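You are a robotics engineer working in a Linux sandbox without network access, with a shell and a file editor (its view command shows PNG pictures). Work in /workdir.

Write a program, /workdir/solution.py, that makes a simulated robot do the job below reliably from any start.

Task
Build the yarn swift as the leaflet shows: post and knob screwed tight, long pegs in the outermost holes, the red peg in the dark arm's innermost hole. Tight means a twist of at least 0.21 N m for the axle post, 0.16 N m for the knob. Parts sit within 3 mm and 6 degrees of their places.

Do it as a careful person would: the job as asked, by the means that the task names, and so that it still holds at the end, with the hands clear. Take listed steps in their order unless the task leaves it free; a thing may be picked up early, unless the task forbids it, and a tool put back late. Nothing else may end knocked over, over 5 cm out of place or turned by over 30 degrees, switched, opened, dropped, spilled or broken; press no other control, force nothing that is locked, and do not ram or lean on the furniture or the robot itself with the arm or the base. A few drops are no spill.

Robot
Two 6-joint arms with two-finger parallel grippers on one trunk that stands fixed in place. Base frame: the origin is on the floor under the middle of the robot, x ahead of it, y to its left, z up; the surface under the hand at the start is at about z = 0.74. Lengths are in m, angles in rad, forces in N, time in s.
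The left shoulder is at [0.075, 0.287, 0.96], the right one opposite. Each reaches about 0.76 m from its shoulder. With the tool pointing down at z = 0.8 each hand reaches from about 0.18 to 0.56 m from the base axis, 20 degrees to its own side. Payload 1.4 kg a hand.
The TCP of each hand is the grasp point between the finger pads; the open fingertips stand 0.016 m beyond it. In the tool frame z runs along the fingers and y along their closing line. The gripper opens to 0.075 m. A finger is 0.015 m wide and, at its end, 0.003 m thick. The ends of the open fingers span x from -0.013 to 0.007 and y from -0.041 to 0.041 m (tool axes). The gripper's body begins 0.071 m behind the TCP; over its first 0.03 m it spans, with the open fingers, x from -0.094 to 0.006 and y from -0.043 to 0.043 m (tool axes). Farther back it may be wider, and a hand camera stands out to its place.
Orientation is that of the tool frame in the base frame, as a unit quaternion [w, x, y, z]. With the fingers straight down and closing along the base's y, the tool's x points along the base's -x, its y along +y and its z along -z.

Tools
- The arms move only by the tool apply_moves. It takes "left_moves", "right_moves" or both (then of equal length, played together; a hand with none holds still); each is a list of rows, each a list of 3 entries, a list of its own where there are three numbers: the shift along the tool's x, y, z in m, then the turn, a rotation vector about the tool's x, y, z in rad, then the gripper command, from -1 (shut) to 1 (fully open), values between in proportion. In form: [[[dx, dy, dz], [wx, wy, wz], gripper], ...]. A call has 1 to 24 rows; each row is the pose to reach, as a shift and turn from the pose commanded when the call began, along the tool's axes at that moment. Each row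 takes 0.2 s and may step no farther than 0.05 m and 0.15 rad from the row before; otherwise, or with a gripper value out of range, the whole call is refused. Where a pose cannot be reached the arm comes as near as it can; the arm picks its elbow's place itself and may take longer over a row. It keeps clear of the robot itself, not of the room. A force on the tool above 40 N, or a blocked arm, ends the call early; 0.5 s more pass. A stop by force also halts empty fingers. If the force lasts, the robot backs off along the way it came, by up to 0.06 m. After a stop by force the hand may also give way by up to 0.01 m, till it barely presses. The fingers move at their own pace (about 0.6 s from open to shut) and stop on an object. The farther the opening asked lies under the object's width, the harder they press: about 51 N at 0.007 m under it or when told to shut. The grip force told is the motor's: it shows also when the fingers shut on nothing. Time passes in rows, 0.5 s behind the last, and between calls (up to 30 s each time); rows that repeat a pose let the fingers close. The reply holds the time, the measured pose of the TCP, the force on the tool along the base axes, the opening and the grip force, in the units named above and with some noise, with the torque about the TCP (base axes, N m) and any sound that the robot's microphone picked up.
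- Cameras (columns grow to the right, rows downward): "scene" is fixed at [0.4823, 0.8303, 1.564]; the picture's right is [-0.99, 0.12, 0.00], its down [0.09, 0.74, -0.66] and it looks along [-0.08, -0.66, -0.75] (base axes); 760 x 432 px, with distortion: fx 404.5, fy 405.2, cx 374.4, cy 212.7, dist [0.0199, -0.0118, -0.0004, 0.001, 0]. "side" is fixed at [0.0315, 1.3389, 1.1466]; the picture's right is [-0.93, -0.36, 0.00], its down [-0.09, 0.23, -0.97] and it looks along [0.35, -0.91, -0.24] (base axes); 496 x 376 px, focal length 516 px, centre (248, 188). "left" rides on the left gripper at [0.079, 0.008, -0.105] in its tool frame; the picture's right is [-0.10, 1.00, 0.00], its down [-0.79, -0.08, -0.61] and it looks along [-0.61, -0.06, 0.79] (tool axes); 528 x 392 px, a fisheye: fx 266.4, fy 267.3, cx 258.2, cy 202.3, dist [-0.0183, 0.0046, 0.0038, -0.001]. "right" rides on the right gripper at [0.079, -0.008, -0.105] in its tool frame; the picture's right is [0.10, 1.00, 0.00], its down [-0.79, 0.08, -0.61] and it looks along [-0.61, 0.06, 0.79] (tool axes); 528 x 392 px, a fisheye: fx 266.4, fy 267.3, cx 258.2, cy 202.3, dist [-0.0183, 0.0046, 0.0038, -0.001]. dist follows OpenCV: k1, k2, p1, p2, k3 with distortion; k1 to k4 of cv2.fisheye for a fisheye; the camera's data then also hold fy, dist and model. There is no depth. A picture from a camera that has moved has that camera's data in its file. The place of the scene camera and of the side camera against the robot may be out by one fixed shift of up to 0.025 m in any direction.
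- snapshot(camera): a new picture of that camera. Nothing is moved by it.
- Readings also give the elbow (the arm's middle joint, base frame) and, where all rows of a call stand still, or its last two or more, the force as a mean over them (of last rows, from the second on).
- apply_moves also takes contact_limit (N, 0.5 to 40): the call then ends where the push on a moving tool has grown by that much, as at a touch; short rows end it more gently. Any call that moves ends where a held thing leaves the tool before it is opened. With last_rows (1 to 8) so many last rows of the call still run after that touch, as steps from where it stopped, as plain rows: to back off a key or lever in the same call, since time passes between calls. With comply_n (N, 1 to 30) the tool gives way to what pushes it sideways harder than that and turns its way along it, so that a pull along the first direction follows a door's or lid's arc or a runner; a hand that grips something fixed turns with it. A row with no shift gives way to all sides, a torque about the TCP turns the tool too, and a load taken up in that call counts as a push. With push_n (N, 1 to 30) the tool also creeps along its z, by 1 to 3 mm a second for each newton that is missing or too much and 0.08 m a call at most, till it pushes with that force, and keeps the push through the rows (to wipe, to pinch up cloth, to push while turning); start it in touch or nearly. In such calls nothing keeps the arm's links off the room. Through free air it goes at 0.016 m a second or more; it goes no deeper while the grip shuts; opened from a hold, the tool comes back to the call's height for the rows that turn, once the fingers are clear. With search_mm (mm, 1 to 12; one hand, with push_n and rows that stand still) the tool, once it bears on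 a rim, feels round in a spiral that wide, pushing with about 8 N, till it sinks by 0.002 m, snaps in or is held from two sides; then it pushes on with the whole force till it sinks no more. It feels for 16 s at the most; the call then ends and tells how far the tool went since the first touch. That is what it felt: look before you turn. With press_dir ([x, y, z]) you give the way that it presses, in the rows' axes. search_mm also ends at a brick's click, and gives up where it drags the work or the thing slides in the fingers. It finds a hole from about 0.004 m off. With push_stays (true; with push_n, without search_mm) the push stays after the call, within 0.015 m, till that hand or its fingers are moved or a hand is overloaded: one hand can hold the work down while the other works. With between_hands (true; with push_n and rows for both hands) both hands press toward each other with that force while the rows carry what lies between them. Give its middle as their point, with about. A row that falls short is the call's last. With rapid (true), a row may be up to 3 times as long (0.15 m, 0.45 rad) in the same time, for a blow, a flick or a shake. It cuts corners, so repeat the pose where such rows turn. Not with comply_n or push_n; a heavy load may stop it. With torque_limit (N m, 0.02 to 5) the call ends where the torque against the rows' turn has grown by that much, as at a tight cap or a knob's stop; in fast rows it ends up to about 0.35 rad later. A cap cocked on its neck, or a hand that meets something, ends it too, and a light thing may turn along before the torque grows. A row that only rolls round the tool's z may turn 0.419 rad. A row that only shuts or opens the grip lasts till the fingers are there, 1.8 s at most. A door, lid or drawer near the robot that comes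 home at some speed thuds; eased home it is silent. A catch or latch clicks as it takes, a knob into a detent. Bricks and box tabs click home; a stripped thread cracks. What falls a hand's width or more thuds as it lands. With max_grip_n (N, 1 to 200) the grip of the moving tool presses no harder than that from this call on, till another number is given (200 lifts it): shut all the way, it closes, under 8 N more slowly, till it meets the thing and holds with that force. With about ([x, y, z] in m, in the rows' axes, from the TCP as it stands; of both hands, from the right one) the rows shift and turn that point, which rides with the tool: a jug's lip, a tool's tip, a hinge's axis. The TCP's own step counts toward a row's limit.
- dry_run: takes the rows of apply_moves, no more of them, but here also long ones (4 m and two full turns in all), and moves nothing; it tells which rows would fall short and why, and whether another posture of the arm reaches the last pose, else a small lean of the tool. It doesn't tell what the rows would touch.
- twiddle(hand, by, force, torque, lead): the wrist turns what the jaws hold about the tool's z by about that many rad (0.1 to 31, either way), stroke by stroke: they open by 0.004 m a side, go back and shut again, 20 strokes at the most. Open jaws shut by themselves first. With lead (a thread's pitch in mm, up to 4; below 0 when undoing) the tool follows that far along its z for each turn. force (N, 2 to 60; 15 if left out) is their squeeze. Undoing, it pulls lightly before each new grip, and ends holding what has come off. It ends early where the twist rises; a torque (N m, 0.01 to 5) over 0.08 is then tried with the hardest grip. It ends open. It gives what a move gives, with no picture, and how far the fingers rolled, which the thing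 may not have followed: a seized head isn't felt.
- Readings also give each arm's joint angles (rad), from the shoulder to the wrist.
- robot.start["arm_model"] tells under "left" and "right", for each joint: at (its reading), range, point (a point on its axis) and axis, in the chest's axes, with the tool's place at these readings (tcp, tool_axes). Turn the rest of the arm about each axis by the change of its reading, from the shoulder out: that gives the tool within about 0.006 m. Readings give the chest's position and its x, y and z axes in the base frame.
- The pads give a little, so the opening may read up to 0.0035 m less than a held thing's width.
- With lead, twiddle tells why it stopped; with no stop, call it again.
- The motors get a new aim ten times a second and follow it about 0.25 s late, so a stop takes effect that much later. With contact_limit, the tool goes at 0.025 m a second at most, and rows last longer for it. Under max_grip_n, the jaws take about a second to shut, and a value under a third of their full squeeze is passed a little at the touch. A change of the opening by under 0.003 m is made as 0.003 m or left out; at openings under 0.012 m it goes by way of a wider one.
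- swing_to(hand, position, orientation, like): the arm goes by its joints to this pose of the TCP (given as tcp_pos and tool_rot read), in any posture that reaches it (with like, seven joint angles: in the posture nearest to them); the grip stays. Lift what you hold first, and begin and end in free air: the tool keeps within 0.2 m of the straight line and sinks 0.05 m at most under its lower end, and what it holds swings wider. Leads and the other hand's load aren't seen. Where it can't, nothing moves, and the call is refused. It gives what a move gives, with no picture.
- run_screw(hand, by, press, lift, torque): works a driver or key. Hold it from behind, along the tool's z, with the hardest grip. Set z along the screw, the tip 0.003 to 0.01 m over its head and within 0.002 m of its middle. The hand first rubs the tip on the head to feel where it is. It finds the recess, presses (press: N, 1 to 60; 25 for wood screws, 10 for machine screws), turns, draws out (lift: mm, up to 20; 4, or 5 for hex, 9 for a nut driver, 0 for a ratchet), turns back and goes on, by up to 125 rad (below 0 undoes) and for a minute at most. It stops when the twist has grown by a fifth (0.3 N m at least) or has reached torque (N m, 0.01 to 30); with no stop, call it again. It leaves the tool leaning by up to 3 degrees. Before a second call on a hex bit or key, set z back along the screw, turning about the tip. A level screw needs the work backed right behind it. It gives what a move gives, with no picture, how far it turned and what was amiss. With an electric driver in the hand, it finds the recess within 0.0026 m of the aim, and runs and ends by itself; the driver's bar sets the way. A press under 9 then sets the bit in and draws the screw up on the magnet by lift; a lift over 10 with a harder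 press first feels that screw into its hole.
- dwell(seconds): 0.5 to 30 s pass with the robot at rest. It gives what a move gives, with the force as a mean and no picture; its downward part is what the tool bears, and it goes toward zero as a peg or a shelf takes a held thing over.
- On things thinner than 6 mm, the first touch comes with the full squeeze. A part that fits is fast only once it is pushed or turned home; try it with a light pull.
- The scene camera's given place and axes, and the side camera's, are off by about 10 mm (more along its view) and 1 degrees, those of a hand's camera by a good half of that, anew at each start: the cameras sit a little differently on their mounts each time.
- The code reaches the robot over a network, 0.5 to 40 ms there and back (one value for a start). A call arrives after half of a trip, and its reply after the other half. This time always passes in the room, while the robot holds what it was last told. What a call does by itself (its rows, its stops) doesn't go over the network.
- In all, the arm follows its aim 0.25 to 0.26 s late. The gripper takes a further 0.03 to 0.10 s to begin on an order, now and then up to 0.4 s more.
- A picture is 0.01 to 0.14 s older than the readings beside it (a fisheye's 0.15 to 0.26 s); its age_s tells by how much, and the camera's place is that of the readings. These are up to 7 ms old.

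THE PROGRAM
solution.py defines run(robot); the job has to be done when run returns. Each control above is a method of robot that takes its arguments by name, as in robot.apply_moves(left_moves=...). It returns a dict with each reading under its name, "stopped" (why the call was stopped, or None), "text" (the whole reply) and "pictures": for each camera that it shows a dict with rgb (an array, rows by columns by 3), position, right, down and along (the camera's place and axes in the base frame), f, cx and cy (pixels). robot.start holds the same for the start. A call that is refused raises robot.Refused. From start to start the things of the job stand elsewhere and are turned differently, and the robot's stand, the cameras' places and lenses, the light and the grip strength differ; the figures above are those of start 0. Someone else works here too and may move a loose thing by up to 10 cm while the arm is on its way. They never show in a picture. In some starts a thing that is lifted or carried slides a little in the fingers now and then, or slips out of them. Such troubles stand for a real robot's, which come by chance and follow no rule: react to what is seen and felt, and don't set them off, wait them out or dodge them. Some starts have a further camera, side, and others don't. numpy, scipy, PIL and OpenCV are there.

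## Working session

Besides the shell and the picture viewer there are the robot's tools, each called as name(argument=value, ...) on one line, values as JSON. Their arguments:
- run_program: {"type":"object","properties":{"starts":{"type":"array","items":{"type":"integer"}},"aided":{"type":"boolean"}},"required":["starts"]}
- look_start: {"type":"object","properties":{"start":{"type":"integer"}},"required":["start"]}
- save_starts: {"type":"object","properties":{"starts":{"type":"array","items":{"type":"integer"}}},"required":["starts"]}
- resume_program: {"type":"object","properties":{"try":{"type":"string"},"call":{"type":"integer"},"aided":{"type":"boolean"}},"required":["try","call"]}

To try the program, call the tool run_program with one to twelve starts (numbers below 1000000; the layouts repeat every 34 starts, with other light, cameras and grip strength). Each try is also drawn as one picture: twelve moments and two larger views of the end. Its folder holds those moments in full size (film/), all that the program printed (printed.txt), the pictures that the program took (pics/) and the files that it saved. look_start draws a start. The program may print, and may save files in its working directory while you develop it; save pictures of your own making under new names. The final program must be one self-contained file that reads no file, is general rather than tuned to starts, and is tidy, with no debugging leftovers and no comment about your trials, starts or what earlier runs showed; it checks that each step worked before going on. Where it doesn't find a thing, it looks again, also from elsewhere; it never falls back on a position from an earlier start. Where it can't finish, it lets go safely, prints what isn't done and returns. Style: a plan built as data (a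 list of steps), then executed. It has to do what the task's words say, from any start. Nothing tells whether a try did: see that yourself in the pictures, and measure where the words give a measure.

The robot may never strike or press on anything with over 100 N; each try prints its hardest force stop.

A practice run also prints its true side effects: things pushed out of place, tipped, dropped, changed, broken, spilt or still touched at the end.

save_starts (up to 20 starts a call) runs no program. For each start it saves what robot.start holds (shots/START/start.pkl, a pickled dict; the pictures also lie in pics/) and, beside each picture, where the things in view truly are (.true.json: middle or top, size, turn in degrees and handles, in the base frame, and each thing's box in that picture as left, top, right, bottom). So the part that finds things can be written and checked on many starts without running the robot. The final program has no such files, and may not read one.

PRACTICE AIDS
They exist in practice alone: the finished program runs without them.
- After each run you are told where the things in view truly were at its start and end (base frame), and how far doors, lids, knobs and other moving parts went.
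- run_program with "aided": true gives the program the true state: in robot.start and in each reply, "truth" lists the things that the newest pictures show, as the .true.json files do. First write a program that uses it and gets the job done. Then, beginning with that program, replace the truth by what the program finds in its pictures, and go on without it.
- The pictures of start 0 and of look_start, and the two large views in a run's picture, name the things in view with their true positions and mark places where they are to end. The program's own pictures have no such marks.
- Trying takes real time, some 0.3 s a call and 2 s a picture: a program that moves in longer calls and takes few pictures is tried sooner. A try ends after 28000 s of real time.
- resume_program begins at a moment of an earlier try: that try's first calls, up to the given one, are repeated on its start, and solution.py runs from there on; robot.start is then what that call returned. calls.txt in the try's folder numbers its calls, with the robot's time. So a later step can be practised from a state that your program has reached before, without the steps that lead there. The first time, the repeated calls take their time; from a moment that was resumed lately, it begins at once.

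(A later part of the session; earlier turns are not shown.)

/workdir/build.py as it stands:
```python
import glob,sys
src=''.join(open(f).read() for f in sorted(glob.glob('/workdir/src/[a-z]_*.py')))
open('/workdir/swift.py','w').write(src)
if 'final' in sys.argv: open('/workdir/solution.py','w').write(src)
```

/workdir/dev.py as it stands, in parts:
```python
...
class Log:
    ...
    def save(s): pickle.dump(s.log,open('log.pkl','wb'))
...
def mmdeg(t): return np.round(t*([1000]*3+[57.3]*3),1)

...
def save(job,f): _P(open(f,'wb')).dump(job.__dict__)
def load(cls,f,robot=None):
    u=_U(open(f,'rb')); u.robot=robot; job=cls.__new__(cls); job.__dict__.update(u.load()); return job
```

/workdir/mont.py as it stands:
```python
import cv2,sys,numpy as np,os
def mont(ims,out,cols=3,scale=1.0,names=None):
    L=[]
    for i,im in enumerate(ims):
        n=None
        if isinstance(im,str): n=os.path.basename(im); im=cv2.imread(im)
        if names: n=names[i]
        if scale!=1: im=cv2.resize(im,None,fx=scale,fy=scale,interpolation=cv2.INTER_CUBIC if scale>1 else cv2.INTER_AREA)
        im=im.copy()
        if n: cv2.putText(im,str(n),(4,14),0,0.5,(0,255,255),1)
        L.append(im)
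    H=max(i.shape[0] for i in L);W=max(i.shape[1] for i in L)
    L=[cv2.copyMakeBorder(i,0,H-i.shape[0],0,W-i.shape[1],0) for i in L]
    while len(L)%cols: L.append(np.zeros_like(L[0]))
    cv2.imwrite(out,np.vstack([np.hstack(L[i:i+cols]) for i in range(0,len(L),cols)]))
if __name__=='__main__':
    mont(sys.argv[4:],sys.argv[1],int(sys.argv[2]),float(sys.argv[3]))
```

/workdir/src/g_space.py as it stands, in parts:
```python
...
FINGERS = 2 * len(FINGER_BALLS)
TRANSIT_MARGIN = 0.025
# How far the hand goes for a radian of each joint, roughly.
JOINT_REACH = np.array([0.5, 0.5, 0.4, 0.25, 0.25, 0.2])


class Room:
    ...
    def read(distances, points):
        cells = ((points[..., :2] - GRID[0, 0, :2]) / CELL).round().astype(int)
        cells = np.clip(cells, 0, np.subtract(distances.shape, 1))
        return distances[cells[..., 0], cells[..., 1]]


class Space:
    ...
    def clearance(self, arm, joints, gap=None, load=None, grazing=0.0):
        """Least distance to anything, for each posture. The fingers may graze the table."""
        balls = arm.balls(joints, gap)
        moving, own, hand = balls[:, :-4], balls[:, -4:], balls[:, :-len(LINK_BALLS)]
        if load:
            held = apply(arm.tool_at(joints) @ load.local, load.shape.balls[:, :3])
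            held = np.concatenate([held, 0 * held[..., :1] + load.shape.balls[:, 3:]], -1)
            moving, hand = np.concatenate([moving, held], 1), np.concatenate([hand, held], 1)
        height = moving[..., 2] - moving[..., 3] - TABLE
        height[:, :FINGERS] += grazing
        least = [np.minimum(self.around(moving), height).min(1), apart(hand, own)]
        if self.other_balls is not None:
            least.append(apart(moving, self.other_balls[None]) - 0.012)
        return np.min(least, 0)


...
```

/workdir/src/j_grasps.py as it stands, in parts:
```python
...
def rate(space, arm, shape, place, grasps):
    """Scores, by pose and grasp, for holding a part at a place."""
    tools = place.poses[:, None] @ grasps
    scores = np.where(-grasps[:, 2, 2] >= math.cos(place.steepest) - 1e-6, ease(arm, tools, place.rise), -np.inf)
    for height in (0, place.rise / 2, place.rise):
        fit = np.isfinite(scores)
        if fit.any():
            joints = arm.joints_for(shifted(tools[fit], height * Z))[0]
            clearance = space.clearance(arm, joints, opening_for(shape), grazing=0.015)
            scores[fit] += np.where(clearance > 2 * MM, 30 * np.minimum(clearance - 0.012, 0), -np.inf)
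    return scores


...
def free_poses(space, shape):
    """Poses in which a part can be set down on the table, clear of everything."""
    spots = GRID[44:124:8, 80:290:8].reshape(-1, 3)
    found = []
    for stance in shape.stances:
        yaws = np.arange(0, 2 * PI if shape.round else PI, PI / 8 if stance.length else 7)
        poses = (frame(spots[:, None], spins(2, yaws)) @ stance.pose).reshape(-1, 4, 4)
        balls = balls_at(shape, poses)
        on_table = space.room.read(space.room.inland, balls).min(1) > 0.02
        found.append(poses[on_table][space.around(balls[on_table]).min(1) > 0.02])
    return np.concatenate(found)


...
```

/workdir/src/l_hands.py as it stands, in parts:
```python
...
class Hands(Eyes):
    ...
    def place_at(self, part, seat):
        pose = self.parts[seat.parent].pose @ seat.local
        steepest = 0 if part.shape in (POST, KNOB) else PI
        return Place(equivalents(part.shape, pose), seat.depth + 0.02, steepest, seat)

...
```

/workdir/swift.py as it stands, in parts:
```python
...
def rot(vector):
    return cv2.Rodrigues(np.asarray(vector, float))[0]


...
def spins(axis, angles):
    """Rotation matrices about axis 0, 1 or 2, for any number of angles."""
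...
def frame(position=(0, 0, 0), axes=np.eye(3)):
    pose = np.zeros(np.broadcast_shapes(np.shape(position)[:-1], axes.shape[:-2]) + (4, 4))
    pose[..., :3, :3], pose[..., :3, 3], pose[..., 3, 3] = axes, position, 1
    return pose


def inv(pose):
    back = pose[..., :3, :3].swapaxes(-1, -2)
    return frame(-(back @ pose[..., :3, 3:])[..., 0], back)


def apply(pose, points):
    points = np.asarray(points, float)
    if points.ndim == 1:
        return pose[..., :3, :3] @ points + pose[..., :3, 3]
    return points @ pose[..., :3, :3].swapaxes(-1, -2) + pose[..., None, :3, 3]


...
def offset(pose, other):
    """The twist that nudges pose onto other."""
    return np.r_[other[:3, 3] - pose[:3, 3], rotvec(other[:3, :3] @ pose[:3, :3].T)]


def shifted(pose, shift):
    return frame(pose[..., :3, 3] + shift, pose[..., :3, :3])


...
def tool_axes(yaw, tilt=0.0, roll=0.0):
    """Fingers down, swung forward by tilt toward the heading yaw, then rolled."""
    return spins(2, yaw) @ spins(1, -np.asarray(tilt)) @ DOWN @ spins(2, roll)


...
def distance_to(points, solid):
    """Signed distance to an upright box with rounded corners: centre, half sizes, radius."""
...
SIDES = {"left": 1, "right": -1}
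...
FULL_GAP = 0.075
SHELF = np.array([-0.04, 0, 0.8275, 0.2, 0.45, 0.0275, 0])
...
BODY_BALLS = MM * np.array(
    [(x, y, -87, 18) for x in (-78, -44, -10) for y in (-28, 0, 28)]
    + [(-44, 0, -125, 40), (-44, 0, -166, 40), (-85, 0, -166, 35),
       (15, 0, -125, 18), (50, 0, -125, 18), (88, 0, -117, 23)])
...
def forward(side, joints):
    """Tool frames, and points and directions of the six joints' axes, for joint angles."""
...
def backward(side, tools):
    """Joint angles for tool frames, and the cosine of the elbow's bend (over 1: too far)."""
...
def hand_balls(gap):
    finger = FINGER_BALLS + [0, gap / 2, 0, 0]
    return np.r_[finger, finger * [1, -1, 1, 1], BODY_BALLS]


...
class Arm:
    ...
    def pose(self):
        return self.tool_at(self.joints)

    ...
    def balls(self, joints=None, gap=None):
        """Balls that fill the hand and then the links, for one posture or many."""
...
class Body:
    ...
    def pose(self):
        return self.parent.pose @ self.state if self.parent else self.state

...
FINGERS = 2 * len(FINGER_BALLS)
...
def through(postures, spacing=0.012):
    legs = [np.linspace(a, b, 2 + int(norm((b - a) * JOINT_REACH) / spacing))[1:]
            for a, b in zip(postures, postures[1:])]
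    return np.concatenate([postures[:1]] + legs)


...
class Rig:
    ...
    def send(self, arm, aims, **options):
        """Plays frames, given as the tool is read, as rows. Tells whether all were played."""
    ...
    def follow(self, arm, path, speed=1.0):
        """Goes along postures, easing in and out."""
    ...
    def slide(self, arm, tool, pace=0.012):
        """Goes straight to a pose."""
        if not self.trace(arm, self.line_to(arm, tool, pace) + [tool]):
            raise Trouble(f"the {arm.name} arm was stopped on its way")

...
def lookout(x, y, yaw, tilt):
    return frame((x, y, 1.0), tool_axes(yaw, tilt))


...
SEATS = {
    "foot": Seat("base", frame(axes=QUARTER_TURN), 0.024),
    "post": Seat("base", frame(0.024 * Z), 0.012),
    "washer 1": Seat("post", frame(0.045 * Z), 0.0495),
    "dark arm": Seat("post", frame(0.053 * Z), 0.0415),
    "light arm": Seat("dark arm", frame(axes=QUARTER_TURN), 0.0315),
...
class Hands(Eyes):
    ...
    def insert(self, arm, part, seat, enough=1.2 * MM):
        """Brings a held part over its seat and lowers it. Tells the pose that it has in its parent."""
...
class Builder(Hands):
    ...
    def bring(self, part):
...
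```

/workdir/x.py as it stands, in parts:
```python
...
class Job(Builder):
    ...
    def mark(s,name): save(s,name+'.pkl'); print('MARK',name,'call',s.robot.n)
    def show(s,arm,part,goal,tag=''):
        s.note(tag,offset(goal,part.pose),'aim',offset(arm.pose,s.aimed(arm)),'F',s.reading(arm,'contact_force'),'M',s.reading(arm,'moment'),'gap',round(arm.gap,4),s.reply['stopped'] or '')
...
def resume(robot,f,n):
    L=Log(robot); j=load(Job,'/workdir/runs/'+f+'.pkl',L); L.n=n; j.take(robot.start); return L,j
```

```bash
cd /workdir && python3 - <<'E'
from dev import *
import re
O=pickle.load(open(sorted(glob.glob('runs/*/probe.pkl'))[-1],'rb'))
rows=[]
for q,d,t in O:
    bad='body' in t; early=bool(re.search(r'[rR]ows? [1-4]\b',t))
    rows.append((d.min()*1000,int(d.argmin()),bad,early,*forward(1,q)[0][:3,3].round(2)))
rows.sort()
print('bad',[(round(r[0]),r[1],float(r[5])) for r in rows if r[2] and not r[3]])
print('ok',[(round(r[0]),r[1]) for r in rows if not r[2] and r[0]<12])
print(FINGERS,len(BODY_BALLS),sum(r[3] for r in rows))
E
```

```text
bad [(-15, 46, 0.04), (-15, 6, 0.37), (-15, 46, -0.07), (-15, 32, 0.15), (-14, 20, 0.12), (-14, 29, 0.23), (-14, 9, 0.04), (-13, 32, 0.07), (-13, 23, -0.04), (-12, 17, 0.11), (-11, 23, -0.09), (-11, 46, -0.01), (-10, 17, 0.06), (-9, 32, -0.05), (-9, 46, -0.03), (-8, 46, -0.03), (-8, 23, 0.02), (-7, 31, -0.05), (-6, 26, -0.09), (-6, 46, 0.19), (-6, 19, 0.01), (-5, 20, -0.07), (-5, 17, 0.16), (-5, 18, 0.04), (-5, 20, -0.0), (-5, 15, 0.02), (-5, 1, 0.17), (-4, 32, -0.05), (-3, 25, 0.09), (-3, 32, -0.09), (-3, 31, 0.19), (-3, 32, -0.07), (-2, 19, 0.47), (-2, 18, 0.03), (-2, 15, 0.05), (-2, 17, -0.0), (-1, 22, -0.07), (0, 31, -0.03), (0, 46, 0.02), (0, 46, 0.17), (0, 29, 0.25), (2, 32, -0.06), (2, 1, -0.03), (3, 19, 0.26), (3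, 1, 0.18), (3, 23, -0.04), (4, 1, 0.41), (4, 31, 0.05), (4, 46, -0.02), (4, 26, 0.17), (4, 3, 0.12), (5, 26, -0.03), (5, 32, -0.08), (5, 28, -0.1), (6, 19, 0.05), (6, 6, 0.37), (7, 15, 0.36), (7, 1, 0.08), (8, 9, 0.01), (8, 14, 0.41), (8, 25, 0.13), (8, 25, 0.2), (9, 26, 0.02), (9, 31, -0.07), (10, 15, 0.08), (10, 17, 0.27), (10, 31, -0.08), (12, 32, 0.09), (12, 15, 0.11), (12, 17, 0.12), (14, 31, 0.22), (15, 31, -0.06), (17, 29, 0.21), (19, 29, 0.1), (23, 29, 0.19)]
ok [(-8, 46), (-6, 46), (-3, 46), (-1, 46), (1, 6), (2, 46), (2, 17), (2, 15), (3, 1), (3, 46), (3, 6), (3, 46), (4, 46), (4, 46), (4, 46), (5, 46), (5, 17), (5, 46), (5, 17), (6, 18), (6, 46), (6, 46), (6, 18), (7, 1), (8, 20), (8, 46), (9, 29), (9, 46), (9, 16), (10, 4), (10, 0), (10, 1), (11, 6), (11, 46), (11, 26), (11, 17), (11, 28), (11, 46), (12, 16), (12, 46)]
32 15 1
```

```bash
cd /workdir && python3 - <<'E'
p='src/g_space.py'; s=open(p).read()
s=s.replace('''        if self.other_balls is not None:
            least''','''        as_read = apply(forward(arm.side, joints)[0], hand_balls(FULL_GAP if gap is None else gap)[:, :3])
        least.append((distance_to(as_read, SHELF) - balls[:, :as_read.shape[1], 3]).min(1) - SHELF_GUARD)
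        if self.other_balls is not None:
            least''').replace("hand_balls(FULL_GAP if gap is None else gap)","hand_balls(arm.gap if gap is None else gap)")
s=s.replace("TRANSIT_MARGIN = 0.025\n","TRANSIT_MARGIN = 0.025\n# The robot keeps its hands, as it reads them, this far from its shelf.\nSHELF_GUARD = 0.016\n")
open(p,'w').write(s)
p='src/j_grasps.py'; s=open(p).read()
s=s.replace("GRID[44:124:8, 80:290:8]","GRID[56:124:7, 80:290:8]")
open(p,'w').write(s)
E
python3 build.py
cat > solution.py <<'E'
import sys; sys.path.insert(0,'/workdir')
from x import *
def run(robot):
    L,j=resume(robot,'013_start0/foot',89)
    try:
        base,post=j.parts['base'],j.parts['post']
        a=j.bring(post); j.mark('held'); local,left=j.insert(a,post,SEATS['post']); j.mark('post'); print(left,j.reply['text'])
    finally: L.save()
E
```

```text
(no output)
```

resume_program(try="013_start0", call=89, aided=true)

```text
start 0: the program crashed; ended at 263 s after 48 calls; force stops 0; side effects: sw spindle is still touched; picture: runs/015_start0/film.png
truly, at the start (base frame, m): swift base middle [0.398, 0.281, 0.758], turned -166.0 degrees; cross foot middle [0.247, 0.044, 0.752], turned 91.0 degrees; glide washer middle [0.589, 0.14, 0.744], turned 98.0 degrees; glide washer middle [0.385, -0.408, 0.744], turned 55.0 degrees; dark arm middle [0.505, 0.394, 0.75], turned 4.0 degrees; light arm middle [0.489, 0.517, 0.75], turned 16.0 degrees; long peg middle [0.466, -0.202, 0.803], turned -73.0 degrees; long peg middle [0.519, -0.185, 0.803], turned -73.0 degrees; long peg middle [0.571, -0.169, 0.803], turned -73.0 degrees; long peg middle [0.624, -0.153, 0.803], turned -73.0 degrees; short peg middle [0.414, -0.218, 0.779], turned -73.0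 degrees; axle post middle [0.399, -0.309, 0.755], turned -166.0 degrees; knob middle [0.343, 0.161, 0.75], turned 155.0 degrees; peg holder middle [0.519, -0.185, 0.751], turned -73.0 degrees
truly, at the end (base frame, m): swift base middle [0.381, 0.13, 0.758], turned 134.0 degrees; cross foot middle [0.382, 0.13, 0.752], turned 45.0 degrees; glide washer middle [0.589, 0.14, 0.744], turned 98.0 degrees; glide washer middle [0.385, -0.408, 0.744], turned 55.0 degrees; dark arm middle [0.505, 0.394, 0.75], turned 4.0 degrees; light arm middle [0.489, 0.517, 0.75], turned 16.0 degrees; long peg middle [0.466, -0.202, 0.803], turned -73.0 degrees; long peg middle [0.519, -0.185, 0.803], turned -73.0 degrees; long peg middle [0.571, -0.169, 0.803], turned -73.0 degrees; long peg middle [0.624, -0.153, 0.803], turned -73.0 degrees; short peg middle [0.414, -0.218, 0.779], turned -73.0 degrees; axle post middle [0.274, -0.079, 0.837], turned 37.0 degrees; knob middle [0.261, 0.517, 0.75], turned 170.0 degrees; peg holder middle [0.519, -0.185, 0.751], turned -73.0 degrees
[89] hop post right [-0.005  0.     0.03 ] 2.09439510239319 [ 0.366 -0.176  0.755]
[107] hop post left [-0.004 -0.     0.031] 2.356194490192337 [ 0.28 -0.08  0.74]
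[126] hop post left [ 0.    -0.     0.033] 3.141592533452791 [0.385 0.133 0.764]
MARK held call 137
Traceback (most recent call last):
  File "solution.py", line 7, in run
    a=j.bring(post); j.mark('held'); local,left=j.insert(a,post,SEATS['post']); j.mark('post'); print(left,j.reply['text'])
                                                ~~~~~~~~^^^^^^^^^^^^^^^^^^^^^^
  File "/workdir/swift.py", line 1687, in insert
    local = inv(parent.pose) @ self.best_pose(arm, part, place)
                               ~~~~~~~~~~~~~~^^^^^^^^^^^^^^^^^^
  File "/workdir/swift.py", line 1635, in best_pose
    raise Trouble(f"the {part.name} can't be brought there as it is held")
swift.Trouble: the post can't be brought there as it is held
```

```bash
cd /workdir && sed -i 's/steepest = 0 if part.shape/steepest = 10 * DEG if part.shape/' src/l_hands.py && sed -i 's/math.cos(place.steepest) - 1e-6/math.cos(place.steepest)/' src/j_grasps.py && python3 build.py
cat > solution.py <<'E'
import sys; sys.path.insert(0,'/workdir')
from x import *
def run(robot):
    L,j=resume(robot,'015_start0/held',137)
    try:
        base,post=j.parts['base'],j.parts['post']; a=j.arms[0]
        local,left=j.insert(a,post,SEATS['post']); j.mark('post'); print(left,a.joints)
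        goal=base.pose@local; h=left
        for i in range(6):
            goal=goal@frame(axes=spins(2,-.3)); j.slide(a,shifted(goal,(h-.008)*Z)@inv(post.local)); j.show(a,post,goal,i); h=post.pose[2,3]-goal[2,3]
            if a.joints[5]<-1.7: break
        print(j.reply['text'])
    finally: L.save()
E
```

```text
(no output)
```

resume_program(try="015_start0", call=137, aided=true)

```text
start 0: the program ran to its end; ended at 316 s after 21 calls; force stops 0; side effects: sw spindle is still touched; picture: runs/016_start0/film.png
truly, at the start (base frame, m): swift base middle [0.398, 0.281, 0.758], turned -166.0 degrees; cross foot middle [0.247, 0.044, 0.752], turned 91.0 degrees; glide washer middle [0.589, 0.14, 0.744], turned 98.0 degrees; glide washer middle [0.385, -0.408, 0.744], turned 55.0 degrees; dark arm middle [0.505, 0.394, 0.75], turned 4.0 degrees; light arm middle [0.489, 0.517, 0.75], turned 16.0 degrees; long peg middle [0.466, -0.202, 0.803], turned -73.0 degrees; long peg middle [0.519, -0.185, 0.803], turned -73.0 degrees; long peg middle [0.571, -0.169, 0.803], turned -73.0 degrees; long peg middle [0.624, -0.153, 0.803], turned -73.0 degrees; short peg middle [0.414, -0.218, 0.779], turned -73.0 degrees; axle post middle [0.399, -0.309, 0.755], turned -166.0 degrees; knob middle [0.343, 0.161, 0.75], turned 155.0 degrees; peg holder middle [0.519, -0.185, 0.751], turned -73.0 degrees
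truly, at the end (base frame, m): swift base middle [0.381, 0.13, 0.758], turned 134.0 degrees; cross foot middle [0.381, 0.13, 0.752], turned 45.0 degrees; glide washer middle [0.589, 0.14, 0.744], turned 98.0 degrees; glide washer middle [0.385, -0.408, 0.744], turned 55.0 degrees; dark arm middle [0.505, 0.394, 0.75], turned 4.0 degrees; light arm middle [0.489, 0.517, 0.75], turned 16.0 degrees; long peg middle [0.466, -0.202, 0.803], turned -73.0 degrees; long peg middle [0.519, -0.185, 0.803], turned -73.0 degrees; long peg middle [0.571, -0.169, 0.803], turned -73.0 degrees; long peg middle [0.624, -0.153, 0.803], turned -73.0 degrees; short peg middle [0.414, -0.218, 0.779], turned -73.0 degrees; axle post middle [0.381, 0.13, 0.816], turned 39.0 degrees; knob middle [0.261, 0.517, 0.75], turned 170.0 degrees; peg holder middle [0.519, -0.185, 0.751], turned -73.0 degrees; leaflet middle [0.794, 0.105, 0.873], turned -87.0 degrees
[143] align post [-0.7 -1.8 -0.7 -0.3  0.1 -0.3]
[145] align post [ 1.8 -0.9  1.4 -0.2 -0.5  0.1]
[147] align post [-1.7  0.1 -0.3 -0.1  0.1 -0.1]
[148] lower [ 1.5 -0.4 11.7 -0.  -0.4  0. ]
[149] lower [ 1.7 -0.4 11.3 -0.1 -0.4  0.1]
[150] wiggle [ 1.6 -0.4 11.4 -0.  -0.3  0. ]
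[151] wiggle [ 1.6 -0.7 11.5 -0.  -0.3  0. ]
[152] wiggle [ 1.7 -0.5 11.4 -0.1 -0.3  0. ]
MARK post call 152
0.011409329784288436 [0.464 0.638 1.675 0.785 1.538 0.201]
[153] 0 [ 1.  -1.1 11.6 -0.4 -0.3  0.6] aim [-0.8  1.3 -8.3  0.4  0.3 -0.5] F [ 2.5 -1.9  3.9] M [-0.03  0.09  0.04] gap 0.0285 
[154] 1 [-0.5  0.3  5.8  0.2  0.3  0.5] aim [ 0.2 -0.1 -2.1 -0.2 -0.3 -0.5] F [-0.7 -0.1  0.2] M [0.01 0.02 0.06] gap 0.0285 
[155] 2 [-0.4  0.1  4.1  0.3 -0.   0.6] aim [ 0.2  0.2 -6.5 -0.2  0.1 -0.6] F [-0.2 -0.9  4.2] M [0.06 0.05 0.04] gap 0.0285 
[156] 3 [-0.5 -0.2  3.9  0.2 -0.   0.2] aim [ 0.4  0.4 -7.9 -0.2  0.  -0.2] F [-2.   0.9  3.8] M [ 0.03  0.02 -0.01] gap 0.0285 
[157] 4 [-0.3 -0.3  4.   0.2 -0.1  0.8] aim [ 0.2  0.5 -8.1 -0.2  0.1 -0.8] F [-0.2 -0.1  6.2] M [-0.12 -0.03  0.08] gap 0.0285 
[158] 5 [ 0.2  0.2  4.   0.1 -0.2  0.7] aim [-0.2 -0.1 -8.  -0.   0.2 -0.7] F [ 0.4 -1.6  5.3] M [ 0.1  -0.01  0.  ] gap 0.0285 
time_s: 316.1
left_tcp_pos: [0.3777, 0.1241, 0.8012]
left_tool_rot: [0.02, 0.855, 0.518, -0.008]
left_contact_force: [0.4, -1.6, 5.3]
left_moment: [0.1, -0.01, 0.0]
left_finger_gap: 0.0285
left_gripper_force: 51.5
left_joint angles: [0.611, 0.529, 0.0, 1.895, 0.688, 1.539, -1.442]
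left_elbow: [0.1861, 0.2121, 1.188]
right_tcp_pos: [0.2672, -0.2853, 1.0013]
right_tool_rot: [-0.034, 0.022, 0.999, -0.018]
right_contact_force: [-0.5, -0.4, 0.7]
right_moment: [-0.02, -0.02, -0.04]
right_finger_gap: 0.0497
right_gripper_force: 0.1
right_joint angles: [0.07, -0.014, 0.0, 1.77, 1.457, 1.6, 0.117]
right_elbow: [0.0758, -0.2989, 1.2241]
left joints allow a turn about the tool's z of: [0.524, -3.665]
chest position: [-0.0001, 0.0001, 0.96]
chest axes: [[1.0, 0.0, 0.0001], [0.0, 1.0, 0.0], [-0.0001, 0.0, 1.0]]
```

```bash
cd /workdir && cat > t8.py <<'E'
from dev import *
# aim vs reading through a log
def walk(run,start_aims=None):
    L=pickle.load(open('runs/'+run+'/log.pkl','rb')); out=[]
    rd=lambda e,h: np.delete(e[h+'_joint angles'],2)
    aims=start_aims or {h:forward(SIDES[h],rd(L[0][2],h))[0] for h in SIDES}
    for i,(n,k,e) in enumerate(L):
        if n=='apply_moves':
            for h in SIDES:
                if h+'_moves' in k:
                    r=k[h+'_moves'][-1]; aims[h]=aims[h]@frame(r[0],rot(r[1])); q=backward(SIDES[h],aims[h])[0]
                    out.append((i,h,len(k[h+'_moves']),q,rd(e,h)-q,np.array(e[h+'_tcp_pos'])-aims[h][:3,3],k[h+'_moves']))
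    return out
if __name__=='__main__':
    from x import Job
    j=load(Job,'runs/015_start0/held.pkl')
    for i,h,n,q,d,p,_ in walk('016_start0',{a.name:j.aims[a] for a in j.arms}): print(i+137,n,q,(d*1000).round(1),(p*1000).round(1))
    for i,h,n,q,d,p,r in walk('013_start0'):
        if 13<n<22 and r[-1]==r[-2] and np.sign(r[-4][1][2]-r[-1][1][2])!=np.sign(r[-5][1][2]-r[-1][1][2]): print(i,h,n,q,(d*1000).round(1),(p*1000).round(1))
E
python3 t8.py; cat runs/010_start34/printed.txt | head -14
```

```text
138 24 [0.543 0.632 1.576 0.91  1.54  0.069] [ 6.5 12.3 -5.4  0.8  1.3  3.1] [-1.3 -2.1 -3.4]
139 5 [0.465 0.606 1.617 0.895 1.54  0.201] [ 6.4  9.6 -3.  -0.   2.5 -6.3] [-1.  -1.4 -2.7]
141 14 [0.462 0.613 1.641 0.858 1.542 0.202] [ 1.6  3.4  3.  -4.7  2.6  0.3] [-0.7 -0.2 -2.1]
142 15 [0.461 0.63  1.656 0.824 1.541 0.202] [-0.5  0.3  1.6 -0.3 -0.3  0.2] [-0.2  0.5 -0.5]
144 14 [0.464 0.63  1.658 0.822 1.536 0.2  ] [ 0.5  2.3  6.9 -5.  -0.2 -0.9] [-1.6  0.9 -2.3]
146 14 [0.464 0.626 1.659 0.817 1.536 0.201] [ 0.3  4.5 -0.6 -3.7  2.6  1.2] [ 0.1  0.6 -1.8]
148 13 [0.464 0.643 1.681 0.779 1.535 0.2  ] [ 2.  -5.7 -4.2  5.   4.2  1.6] [ 1.1 -0.6  3. ]
149 8 [0.466 0.655 1.69  0.758 1.535 0.201] [ -1.6 -18.5 -12.5  23.8   4.2   1.5] [ 1.6 -0.   9.3]
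150 23 [0.465 0.65  1.686 0.767 1.535 0.201] [ -0.9 -11.3 -12.3  20.4   3.3   0.5] [1.6 0.1 6.7]
151 23 [0.464 0.65  1.686 0.767 1.535 0.2  ] [  1.5 -11.1 -10.1  17.6   3.3   1.6] [ 1.4 -0.8  6.8]
152 23 [0.466 0.65  1.686 0.767 1.535 0.201] [ -1.6 -11.  -10.1  17.7   3.3   0.5] [1.8 0.1 6.6]
153 5 [ 0.497  0.653  1.68   0.771  1.533 -0.067] [ -0.9 -16.3  -6.1  13.8  -2.3   8.4] [ 0.8 -1.   6.9]
154 5 [ 0.53   0.645  1.693  0.768  1.532 -0.336] [-0.8  3.2 -7.3 12.   1.7  8. ] [-0.   0.4  0.6]
155 5 [ 0.559  0.638  1.732  0.738  1.532 -0.607] [ 0.9 -8.1 -9.2 19.5  5.7 11.5] [-0.2  0.2  5.1]
156 5 [ 0.584  0.614  1.781  0.714  1.533 -0.882] [  2.2 -12.  -11.3  24.1   5.2   5.8] [-0.5 -0.   6.5]
157 5 [ 0.602  0.581  1.84   0.691  1.534 -1.164] [  2.1 -11.6 -12.7  25.3   5.4  16.8] [-0.2 -0.1  6.7]
158 5 [ 0.611  0.543  1.904  0.666  1.535 -1.454] [ -0.2 -13.9  -8.9  22.1   4.   12.4] [0.3 0.5 6.8]
42 left 17 [-0.788  0.513  2.108  0.476  1.555 -0.525] [ 0.7 -1.6  3.7 -0.5  1.9  0.8] [-0.8 -0.8  0. ]
59 left 17 [ 0.521  0.722  1.724  0.674  1.544 -0.268] [  1.5   8.1   7.3 -12.9  -1.    2.8] [-1.9  0.1 -4.1]
76 left 14 [ 0.771  0.467  1.996  0.643  1.536 -1.584] [ -0.2   8.6   7.8  -6.2 -18.2  -0.9] [-3.9 -0.1 -5. ]
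77 left 14 [ 0.772  0.487  2.002  0.61   1.552 -1.583] [  0.7   9.3   2.9   3.8 -18.1   0.2] [-4.9  0.2 -4.3]
79 left 14 [ 0.774  0.486  2.003  0.604  1.552 -1.583] [ -0.8  10.4   4.1   0.5 -18.4  -0.3] [-4.1  0.2 -4.8]
81 left 14 [ 0.774  0.487  2.     0.608  1.553 -1.582] [  2.6   9.4   8.5   0.6 -21.    3.7] [-6.3  0.2 -5.4]
104 right 17 [0.499 0.487 2.159 0.628 2.112 1.732] [ 0.2  2.3  2.8 -3.3 -0.3 -4.2] [-1.2 -0.6 -0.9]
123 left 19 [0.756 1.096 1.305 0.999 0.786 1.165] [ 0.7  4.6  1.2 -4.3  5.  -0.6] [-0.1  0.6 -2.7]
0 aim [ 2.  4.  6.  8. 10. 12. 10.  8.  6.  4.  2.  0. -2. -4. -6. -8. -6. -4. -2.  0.]
  got [ 4.7  4.4  7.1  7.   8.6 10.1 10.1  8.6  5.2  7.5  6.1  4.7  3.3  0.4 -2.1 -2.1 -2.1 -0.7 -0.5  1.7] [ 1.7 -9.4  7.3 -2.1  5.3  1. ]
1 aim [ 2.  4.  6.  8. 10. 12. 10.  8.  6.  4.  2.  0. -2. -4. -6. -8. -6. -4. -2.  0.]
  got [0.9 0.9 0.4 1.3 3.8 3.8 3.8 4.7 4.7 3.7 4.2 3.4 2.9 0.  1.5 1.2 1.2 0.9 1.3 1.2] [ 3.2  1.2  3.7 -3.2  5.5  1. ]
2 aim [ 2.  4.  6.  8. 10. 12. 10.  8.  6.  4.  2.  0. -2. -4. -6. -8. -6. -4. -2.  0.]
  got [ 4.1  3.9  9.   9.  11.1 16.9 15.9 13.6  5.6  6.   0.8 -1.4 -6.6 -7.1 -8.7 -5.  -5.  -5.1 -2.9 -3.1] [ 0.6  3.  -3.1  1.2  3.8  0.9]
3 aim [  3.   6.   9.  12.  15.  18.  15.  12.   9.   6.   3.   0.  -3.  -6.  -9. -12.  -9.  -6.  -3.   0.]
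  got [-0.5  1.   8.5  6.6  8.2 17.2 17.3  8.1 10.2 10.8  3.   1.1 -1.  -0.8 -2.2 -4.8 -6.1 -4.5 -3.7 -4.3] [-0.4  3.1 -0.5 -4.3  0.7 -1.1]
4 aim [  3.   6.   9.  12.  15.  18.  15.  12.   9.   6.   3.   0.  -3.  -6.  -9. -12.  -9.  -6.  -3.   0.]
  got [ 0.8  5.7  5.6  7.5  8.7 14.8 14.3 12.7 12.7  7.5  7.5  7.5  1.6  1.7 -3.4 -6.4 -6.5 -6.4 -6.4  0.5] [ 0.2  3.2  0.5 -2.3  0.5 -1.1]
5 aim [  3.   6.   9.  12.  15.  18.  15.  12.   9.   6.   3.  -0.  -3.  -6.  -9. -12.  -9.  -6.  -3.  -0.]
  got [-1.1  2.9  3.   5.9  5.9  9.8  9.8  9.8  9.8  9.8  0.8  0.8  0.8 -2.1 -2.1 -8.  -8.2 -8.1 -8.1 -2.2] [-0.7  2.9  0.1 -2.5 -1.1 -2.2]
plain 0 mean [ 0.5 -0.2  2.5 -0.1 -0.1  0.1] std [0.8 0.6 1.2 0.1 0.2 0.1]
iter 0 mean [ 0.5 -0.3  2.6 -0.1 -0.2  0. ] std [0.4 0.8 0.9 0.1 0.1 0.1]
```

```bash
cd /workdir && cat > solution.py <<'E'
import sys; sys.path.insert(0,'/workdir')
from x import *
def run(robot):
    j=Rig(robot); rng=np.random.default_rng(0)
    for a,T0 in ((j.arms[0],frame((.37,.13,.87),tool_axes(-.3))),(j.arms[1],frame((.5,-.05,.92),tool_axes(.5,.5)))):
        j.follow(a,through([a.joints,backward(a.side,T0)[0]]))
        def play(tools,dq=0):
            j.send(a,forward(a.side,backward(a.side,np.array(tools))[0]+dq)[0]); return offset(tools[-1],forward(a.side,a.joints)[0])
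        def rep(tag,E): E=np.array(E); print(a.name,tag,'mean',mmdeg(E.mean(0))[:5],'std',np.round(E.std(0)[:3]*1000,2),flush=True)
        for tag,amp,hold,n in (('d1x1',1,1,12),('d2x1',2,1,20),('d1.3x2',1.3,2,11),('d2x2',2,2,11),('d3x1',3,1,22)):
            E=[]
            for k in range(7):
                T=shifted(T0,rng.uniform(-1,1,3)*[.003,.003,.003])
                s=np.r_[np.repeat(np.linspace(amp,0,n)*(-1)**np.arange(n),hold),0]
                E.append(play([T]*len(s),np.outer(s,DITHER)))
            rep(tag,E)
        for tag,amp,up,pace in (('desc8',0,.008,.001),('desc15',0,.015,.002),('desc8 d.7',.7,.008,.0007),('desc8 d1.3',1.3,.008,.0007)):
            E=[]
            for k in range(8):
                T=shifted(T0,rng.uniform(-1,1,3)*[.002,.002,0])
                zs=np.r_[up,up,up,np.arange(up,0,-pace),0,0]; s=amp*(-1)**np.arange(len(zs)); s[-2:]=0
                E.append(play([shifted(T,z*Z) for z in zs],np.outer(s,DITHER)))
            rep(tag,E)
        j.follow(a,through([a.joints,backward(a.side,lookout(*LOOKOUTS[a.name][0]))[0]]))
E
```

```text
(no output)
```

run_program(starts=[0,2], aided=true)

```text
start 0: the program ran to its end; ended at 561 s after 138 calls; force stops 0; side effects: none; picture: runs/017_start0/film.png
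truly, at the start (base frame, m): swift base middle [0.398, 0.281, 0.758], turned -166.0 degrees; cross foot middle [0.247, 0.044, 0.752], turned 91.0 degrees; glide washer middle [0.589, 0.14, 0.744], turned 98.0 degrees; glide washer middle [0.385, -0.408, 0.744], turned 55.0 degrees; dark arm middle [0.505, 0.394, 0.75], turned 4.0 degrees; light arm middle [0.489, 0.517, 0.75], turned 16.0 degrees; long peg middle [0.466, -0.202, 0.803], turned -73.0 degrees; long peg middle [0.519, -0.185, 0.803], turned -73.0 degrees; long peg middle [0.571, -0.169, 0.803], turned -73.0 degrees; long peg middle [0.624, -0.153, 0.803], turned -73.0 degrees; short peg middle [0.414, -0.218, 0.779], turned -73.0 degrees; axle post middle [0.399, -0.309, 0.755], turned -166.0 degrees; knob middle [0.343, 0.161, 0.75], turned 155.0 degrees; peg holder middle [0.519, -0.185, 0.751], turned -73.0 degrees
truly, at the end (base frame, m): swift base middle [0.398, 0.281, 0.758], turned -166.0 degrees; cross foot middle [0.247, 0.044, 0.752], turned 91.0 degrees; glide washer middle [0.589, 0.14, 0.744], turned 98.0 degrees; glide washer middle [0.385, -0.408, 0.744], turned 55.0 degrees; dark arm middle [0.505, 0.394, 0.75], turned 4.0 degrees; light arm middle [0.489, 0.517, 0.75], turned 16.0 degrees; long peg middle [0.466, -0.202, 0.803], turned -73.0 degrees; long peg middle [0.519, -0.185, 0.803], turned -73.0 degrees; long peg middle [0.571, -0.169, 0.803], turned -73.0 degrees; long peg middle [0.624, -0.153, 0.803], turned -73.0 degrees; short peg middle [0.414, -0.218, 0.779], turned -73.0 degrees; axle post middle [0.399, -0.309, 0.755], turned -166.0 degrees; knob middle [0.343, 0.161, 0.75], turned 155.0 degrees; peg holder middle [0.519, -0.185, 0.751], turned -73.0 degrees
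left d1x1 mean [-0.3  0.3 -0.4  0.1  0. ] std [0.36 0.39 0.65]
left d2x1 mean [-0.4  0.5 -0.2  0.1  0.1] std [0.37 0.27 0.21]
left d1.3x2 mean [-0.2  0.3 -0.7  0.   0.1] std [0.59 0.25 0.46]
left d2x2 mean [-0.6  0.4 -0.4  0.   0.1] std [0.35 0.39 0.75]
left d3x1 mean [-0.3  0.   0.1  0.   0.1] std [0.49 0.34 0.48]
left desc8 mean [-0.3  0.2  1.8 -0.  -0.1] std [0.55 0.29 0.9 ]
left desc15 mean [-0.1 -0.4  2.4 -0.  -0.3] std [0.6  0.24 1.02]
left desc8 d.7 mean [-0.   0.1  1.1  0.1 -0.1] std [0.68 0.26 0.74]
left desc8 d1.3 mean [-0.3  0.4  0.3  0.2 -0.1] std [0.81 0.58 0.65]
right d1x1 mean [ 0.  -0.4 -0.1 -0.1 -0. ] std [0.31 0.49 0.63]
right d2x1 mean [-0.  -0.7 -0.2 -0.1  0. ] std [0.64 0.36 0.46]
right d1.3x2 mean [ 0.1 -0.4 -1.2 -0.   0.1] std [0.33 0.53 0.56]
right d2x2 mean [-0.1 -0.5 -0.9 -0.1  0. ] std [0.36 0.52 0.91]
right d3x1 mean [ 0.  -0.3  0.3 -0.1 -0. ] std [0.48 0.59 0.54]
right desc8 mean [ 0.1 -0.2  1.  -0.1  0. ] std [0.41 0.52 1.18]
right desc15 mean [ 0.4 -0.4  1.9 -0.1 -0.1] std [0.65 0.33 1.51]
right desc8 d.7 mean [ 0.4 -0.4  0.7 -0.2 -0.1] std [0.58 0.41 0.76]
right desc8 d1.3 mean [ 0.1 -0.6  0.5 -0.2 -0. ] std [0.54 0.76 1.43]

start 2: the program ran to its end; ended at 561 s after 138 calls; force stops 0; side effects: none; picture: runs/017_start2/film.png
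truly, at the start (base frame, m): swift base middle [0.468, 0.167, 0.758], turned 12.0 degrees; cross foot middle [0.528, -0.098, 0.752], turned 9.0 degrees; glide washer middle [0.574, 0.035, 0.744], turned -46.0 degrees; glide washer middle [0.326, -0.102, 0.744], turned -20.0 degrees; dark arm middle [0.457, 0.311, 0.75], turned -8.0 degrees; light arm middle [0.567, 0.491, 0.75], turned -158.0 degrees; long peg middle [0.386, -0.271, 0.803], turned -104.0 degrees; long peg middle [0.439, -0.284, 0.803], turned -104.0 degrees; long peg middle [0.493, -0.297, 0.803], turned -104.0 degrees; long peg middle [0.546, -0.31, 0.803], turned -104.0 degrees; short peg middle [0.333, -0.258, 0.779], turned -104.0 degrees; axle post middle [0.305, -0.326, 0.755], turned -53.0 degrees; knob middle [0.375, 0.007, 0.75], turned 175.0 degrees; peg holder middle [0.439, -0.284, 0.751], turned -104.0 degrees
truly, at the end (base frame, m): swift base middle [0.468, 0.167, 0.758], turned 12.0 degrees; cross foot middle [0.528, -0.098, 0.752], turned 9.0 degrees; glide washer middle [0.574, 0.035, 0.744], turned -46.0 degrees; glide washer middle [0.326, -0.102, 0.744], turned -20.0 degrees; dark arm middle [0.457, 0.311, 0.75], turned -8.0 degrees; light arm middle [0.567, 0.491, 0.75], turned -158.0 degrees; long peg middle [0.386, -0.271, 0.803], turned -104.0 degrees; long peg middle [0.439, -0.284, 0.803], turned -104.0 degrees; long peg middle [0.493, -0.297, 0.803], turned -104.0 degrees; long peg middle [0.546, -0.31, 0.803], turned -104.0 degrees; short peg middle [0.333, -0.258, 0.779], turned -104.0 degrees; axle post middle [0.305, -0.326, 0.755], turned -53.0 degrees; knob middle [0.375, 0.007, 0.75], turned 175.0 degrees; peg holder middle [0.439, -0.284, 0.751], turned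 -104.0 degrees
left d1x1 mean [-0.2  0.4 -0.3  0.1  0.1] std [0.27 0.43 0.69]
left d2x1 mean [-0.4  0.4 -0.7  0.1  0.1] std [0.44 0.47 0.59]
left d1.3x2 mean [-0.4  0.2 -0.4 -0.1  0.1] std [0.63 0.33 0.37]
left d2x2 mean [-0.3  0.4 -0.4 -0.1  0.1] std [0.46 0.56 0.44]
left d3x1 mean [-0.3  0.3 -0.2  0.   0.1] std [0.36 0.45 0.57]
left desc8 mean [ 0.2  0.8  1.6 -0.1 -0.1] std [0.39 0.33 1.22]
left desc15 mean [ 0.4  0.2  2.6 -0.2 -0.2] std [0.51 0.43 0.54]
left desc8 d.7 mean [-0.2  0.4  1.2  0.1 -0.1] std [0.39 0.62 0.14]
left desc8 d1.3 mean [-0.5  0.5  0.6  0.2 -0. ] std [0.41 0.66 0.52]
right d1x1 mean [-0.2 -0.2 -0.8 -0.   0.1] std [0.4  0.47 0.91]
right d2x1 mean [-0.1 -0.3 -0.3 -0.1  0.1] std [0.25 0.43 0.7 ]
right d1.3x2 mean [ 0.2 -0.3 -0.6 -0.   0. ] std [0.35 0.2  0.67]
right d2x2 mean [ 0.  -0.4 -1.2 -0.1  0. ] std [0.35 0.14 0.52]
right d3x1 mean [ 0.1 -0.1 -0.7  0.   0.1] std [0.44 0.34 0.99]
right desc8 mean [ 0.2 -0.2  1.4  0.1  0.1] std [0.26 0.61 1.61]
right desc15 mean [ 0.1 -0.1  1.2  0.1  0.1] std [0.43 0.63 1.58]
right desc8 d.7 mean [ 0.  -0.3  0.8 -0.   0. ] std [0.3  0.44 0.36]
right desc8 d1.3 mean [ 0.1  0.   0.4 -0.1  0. ] std [0.38 0.24 0.52]
```

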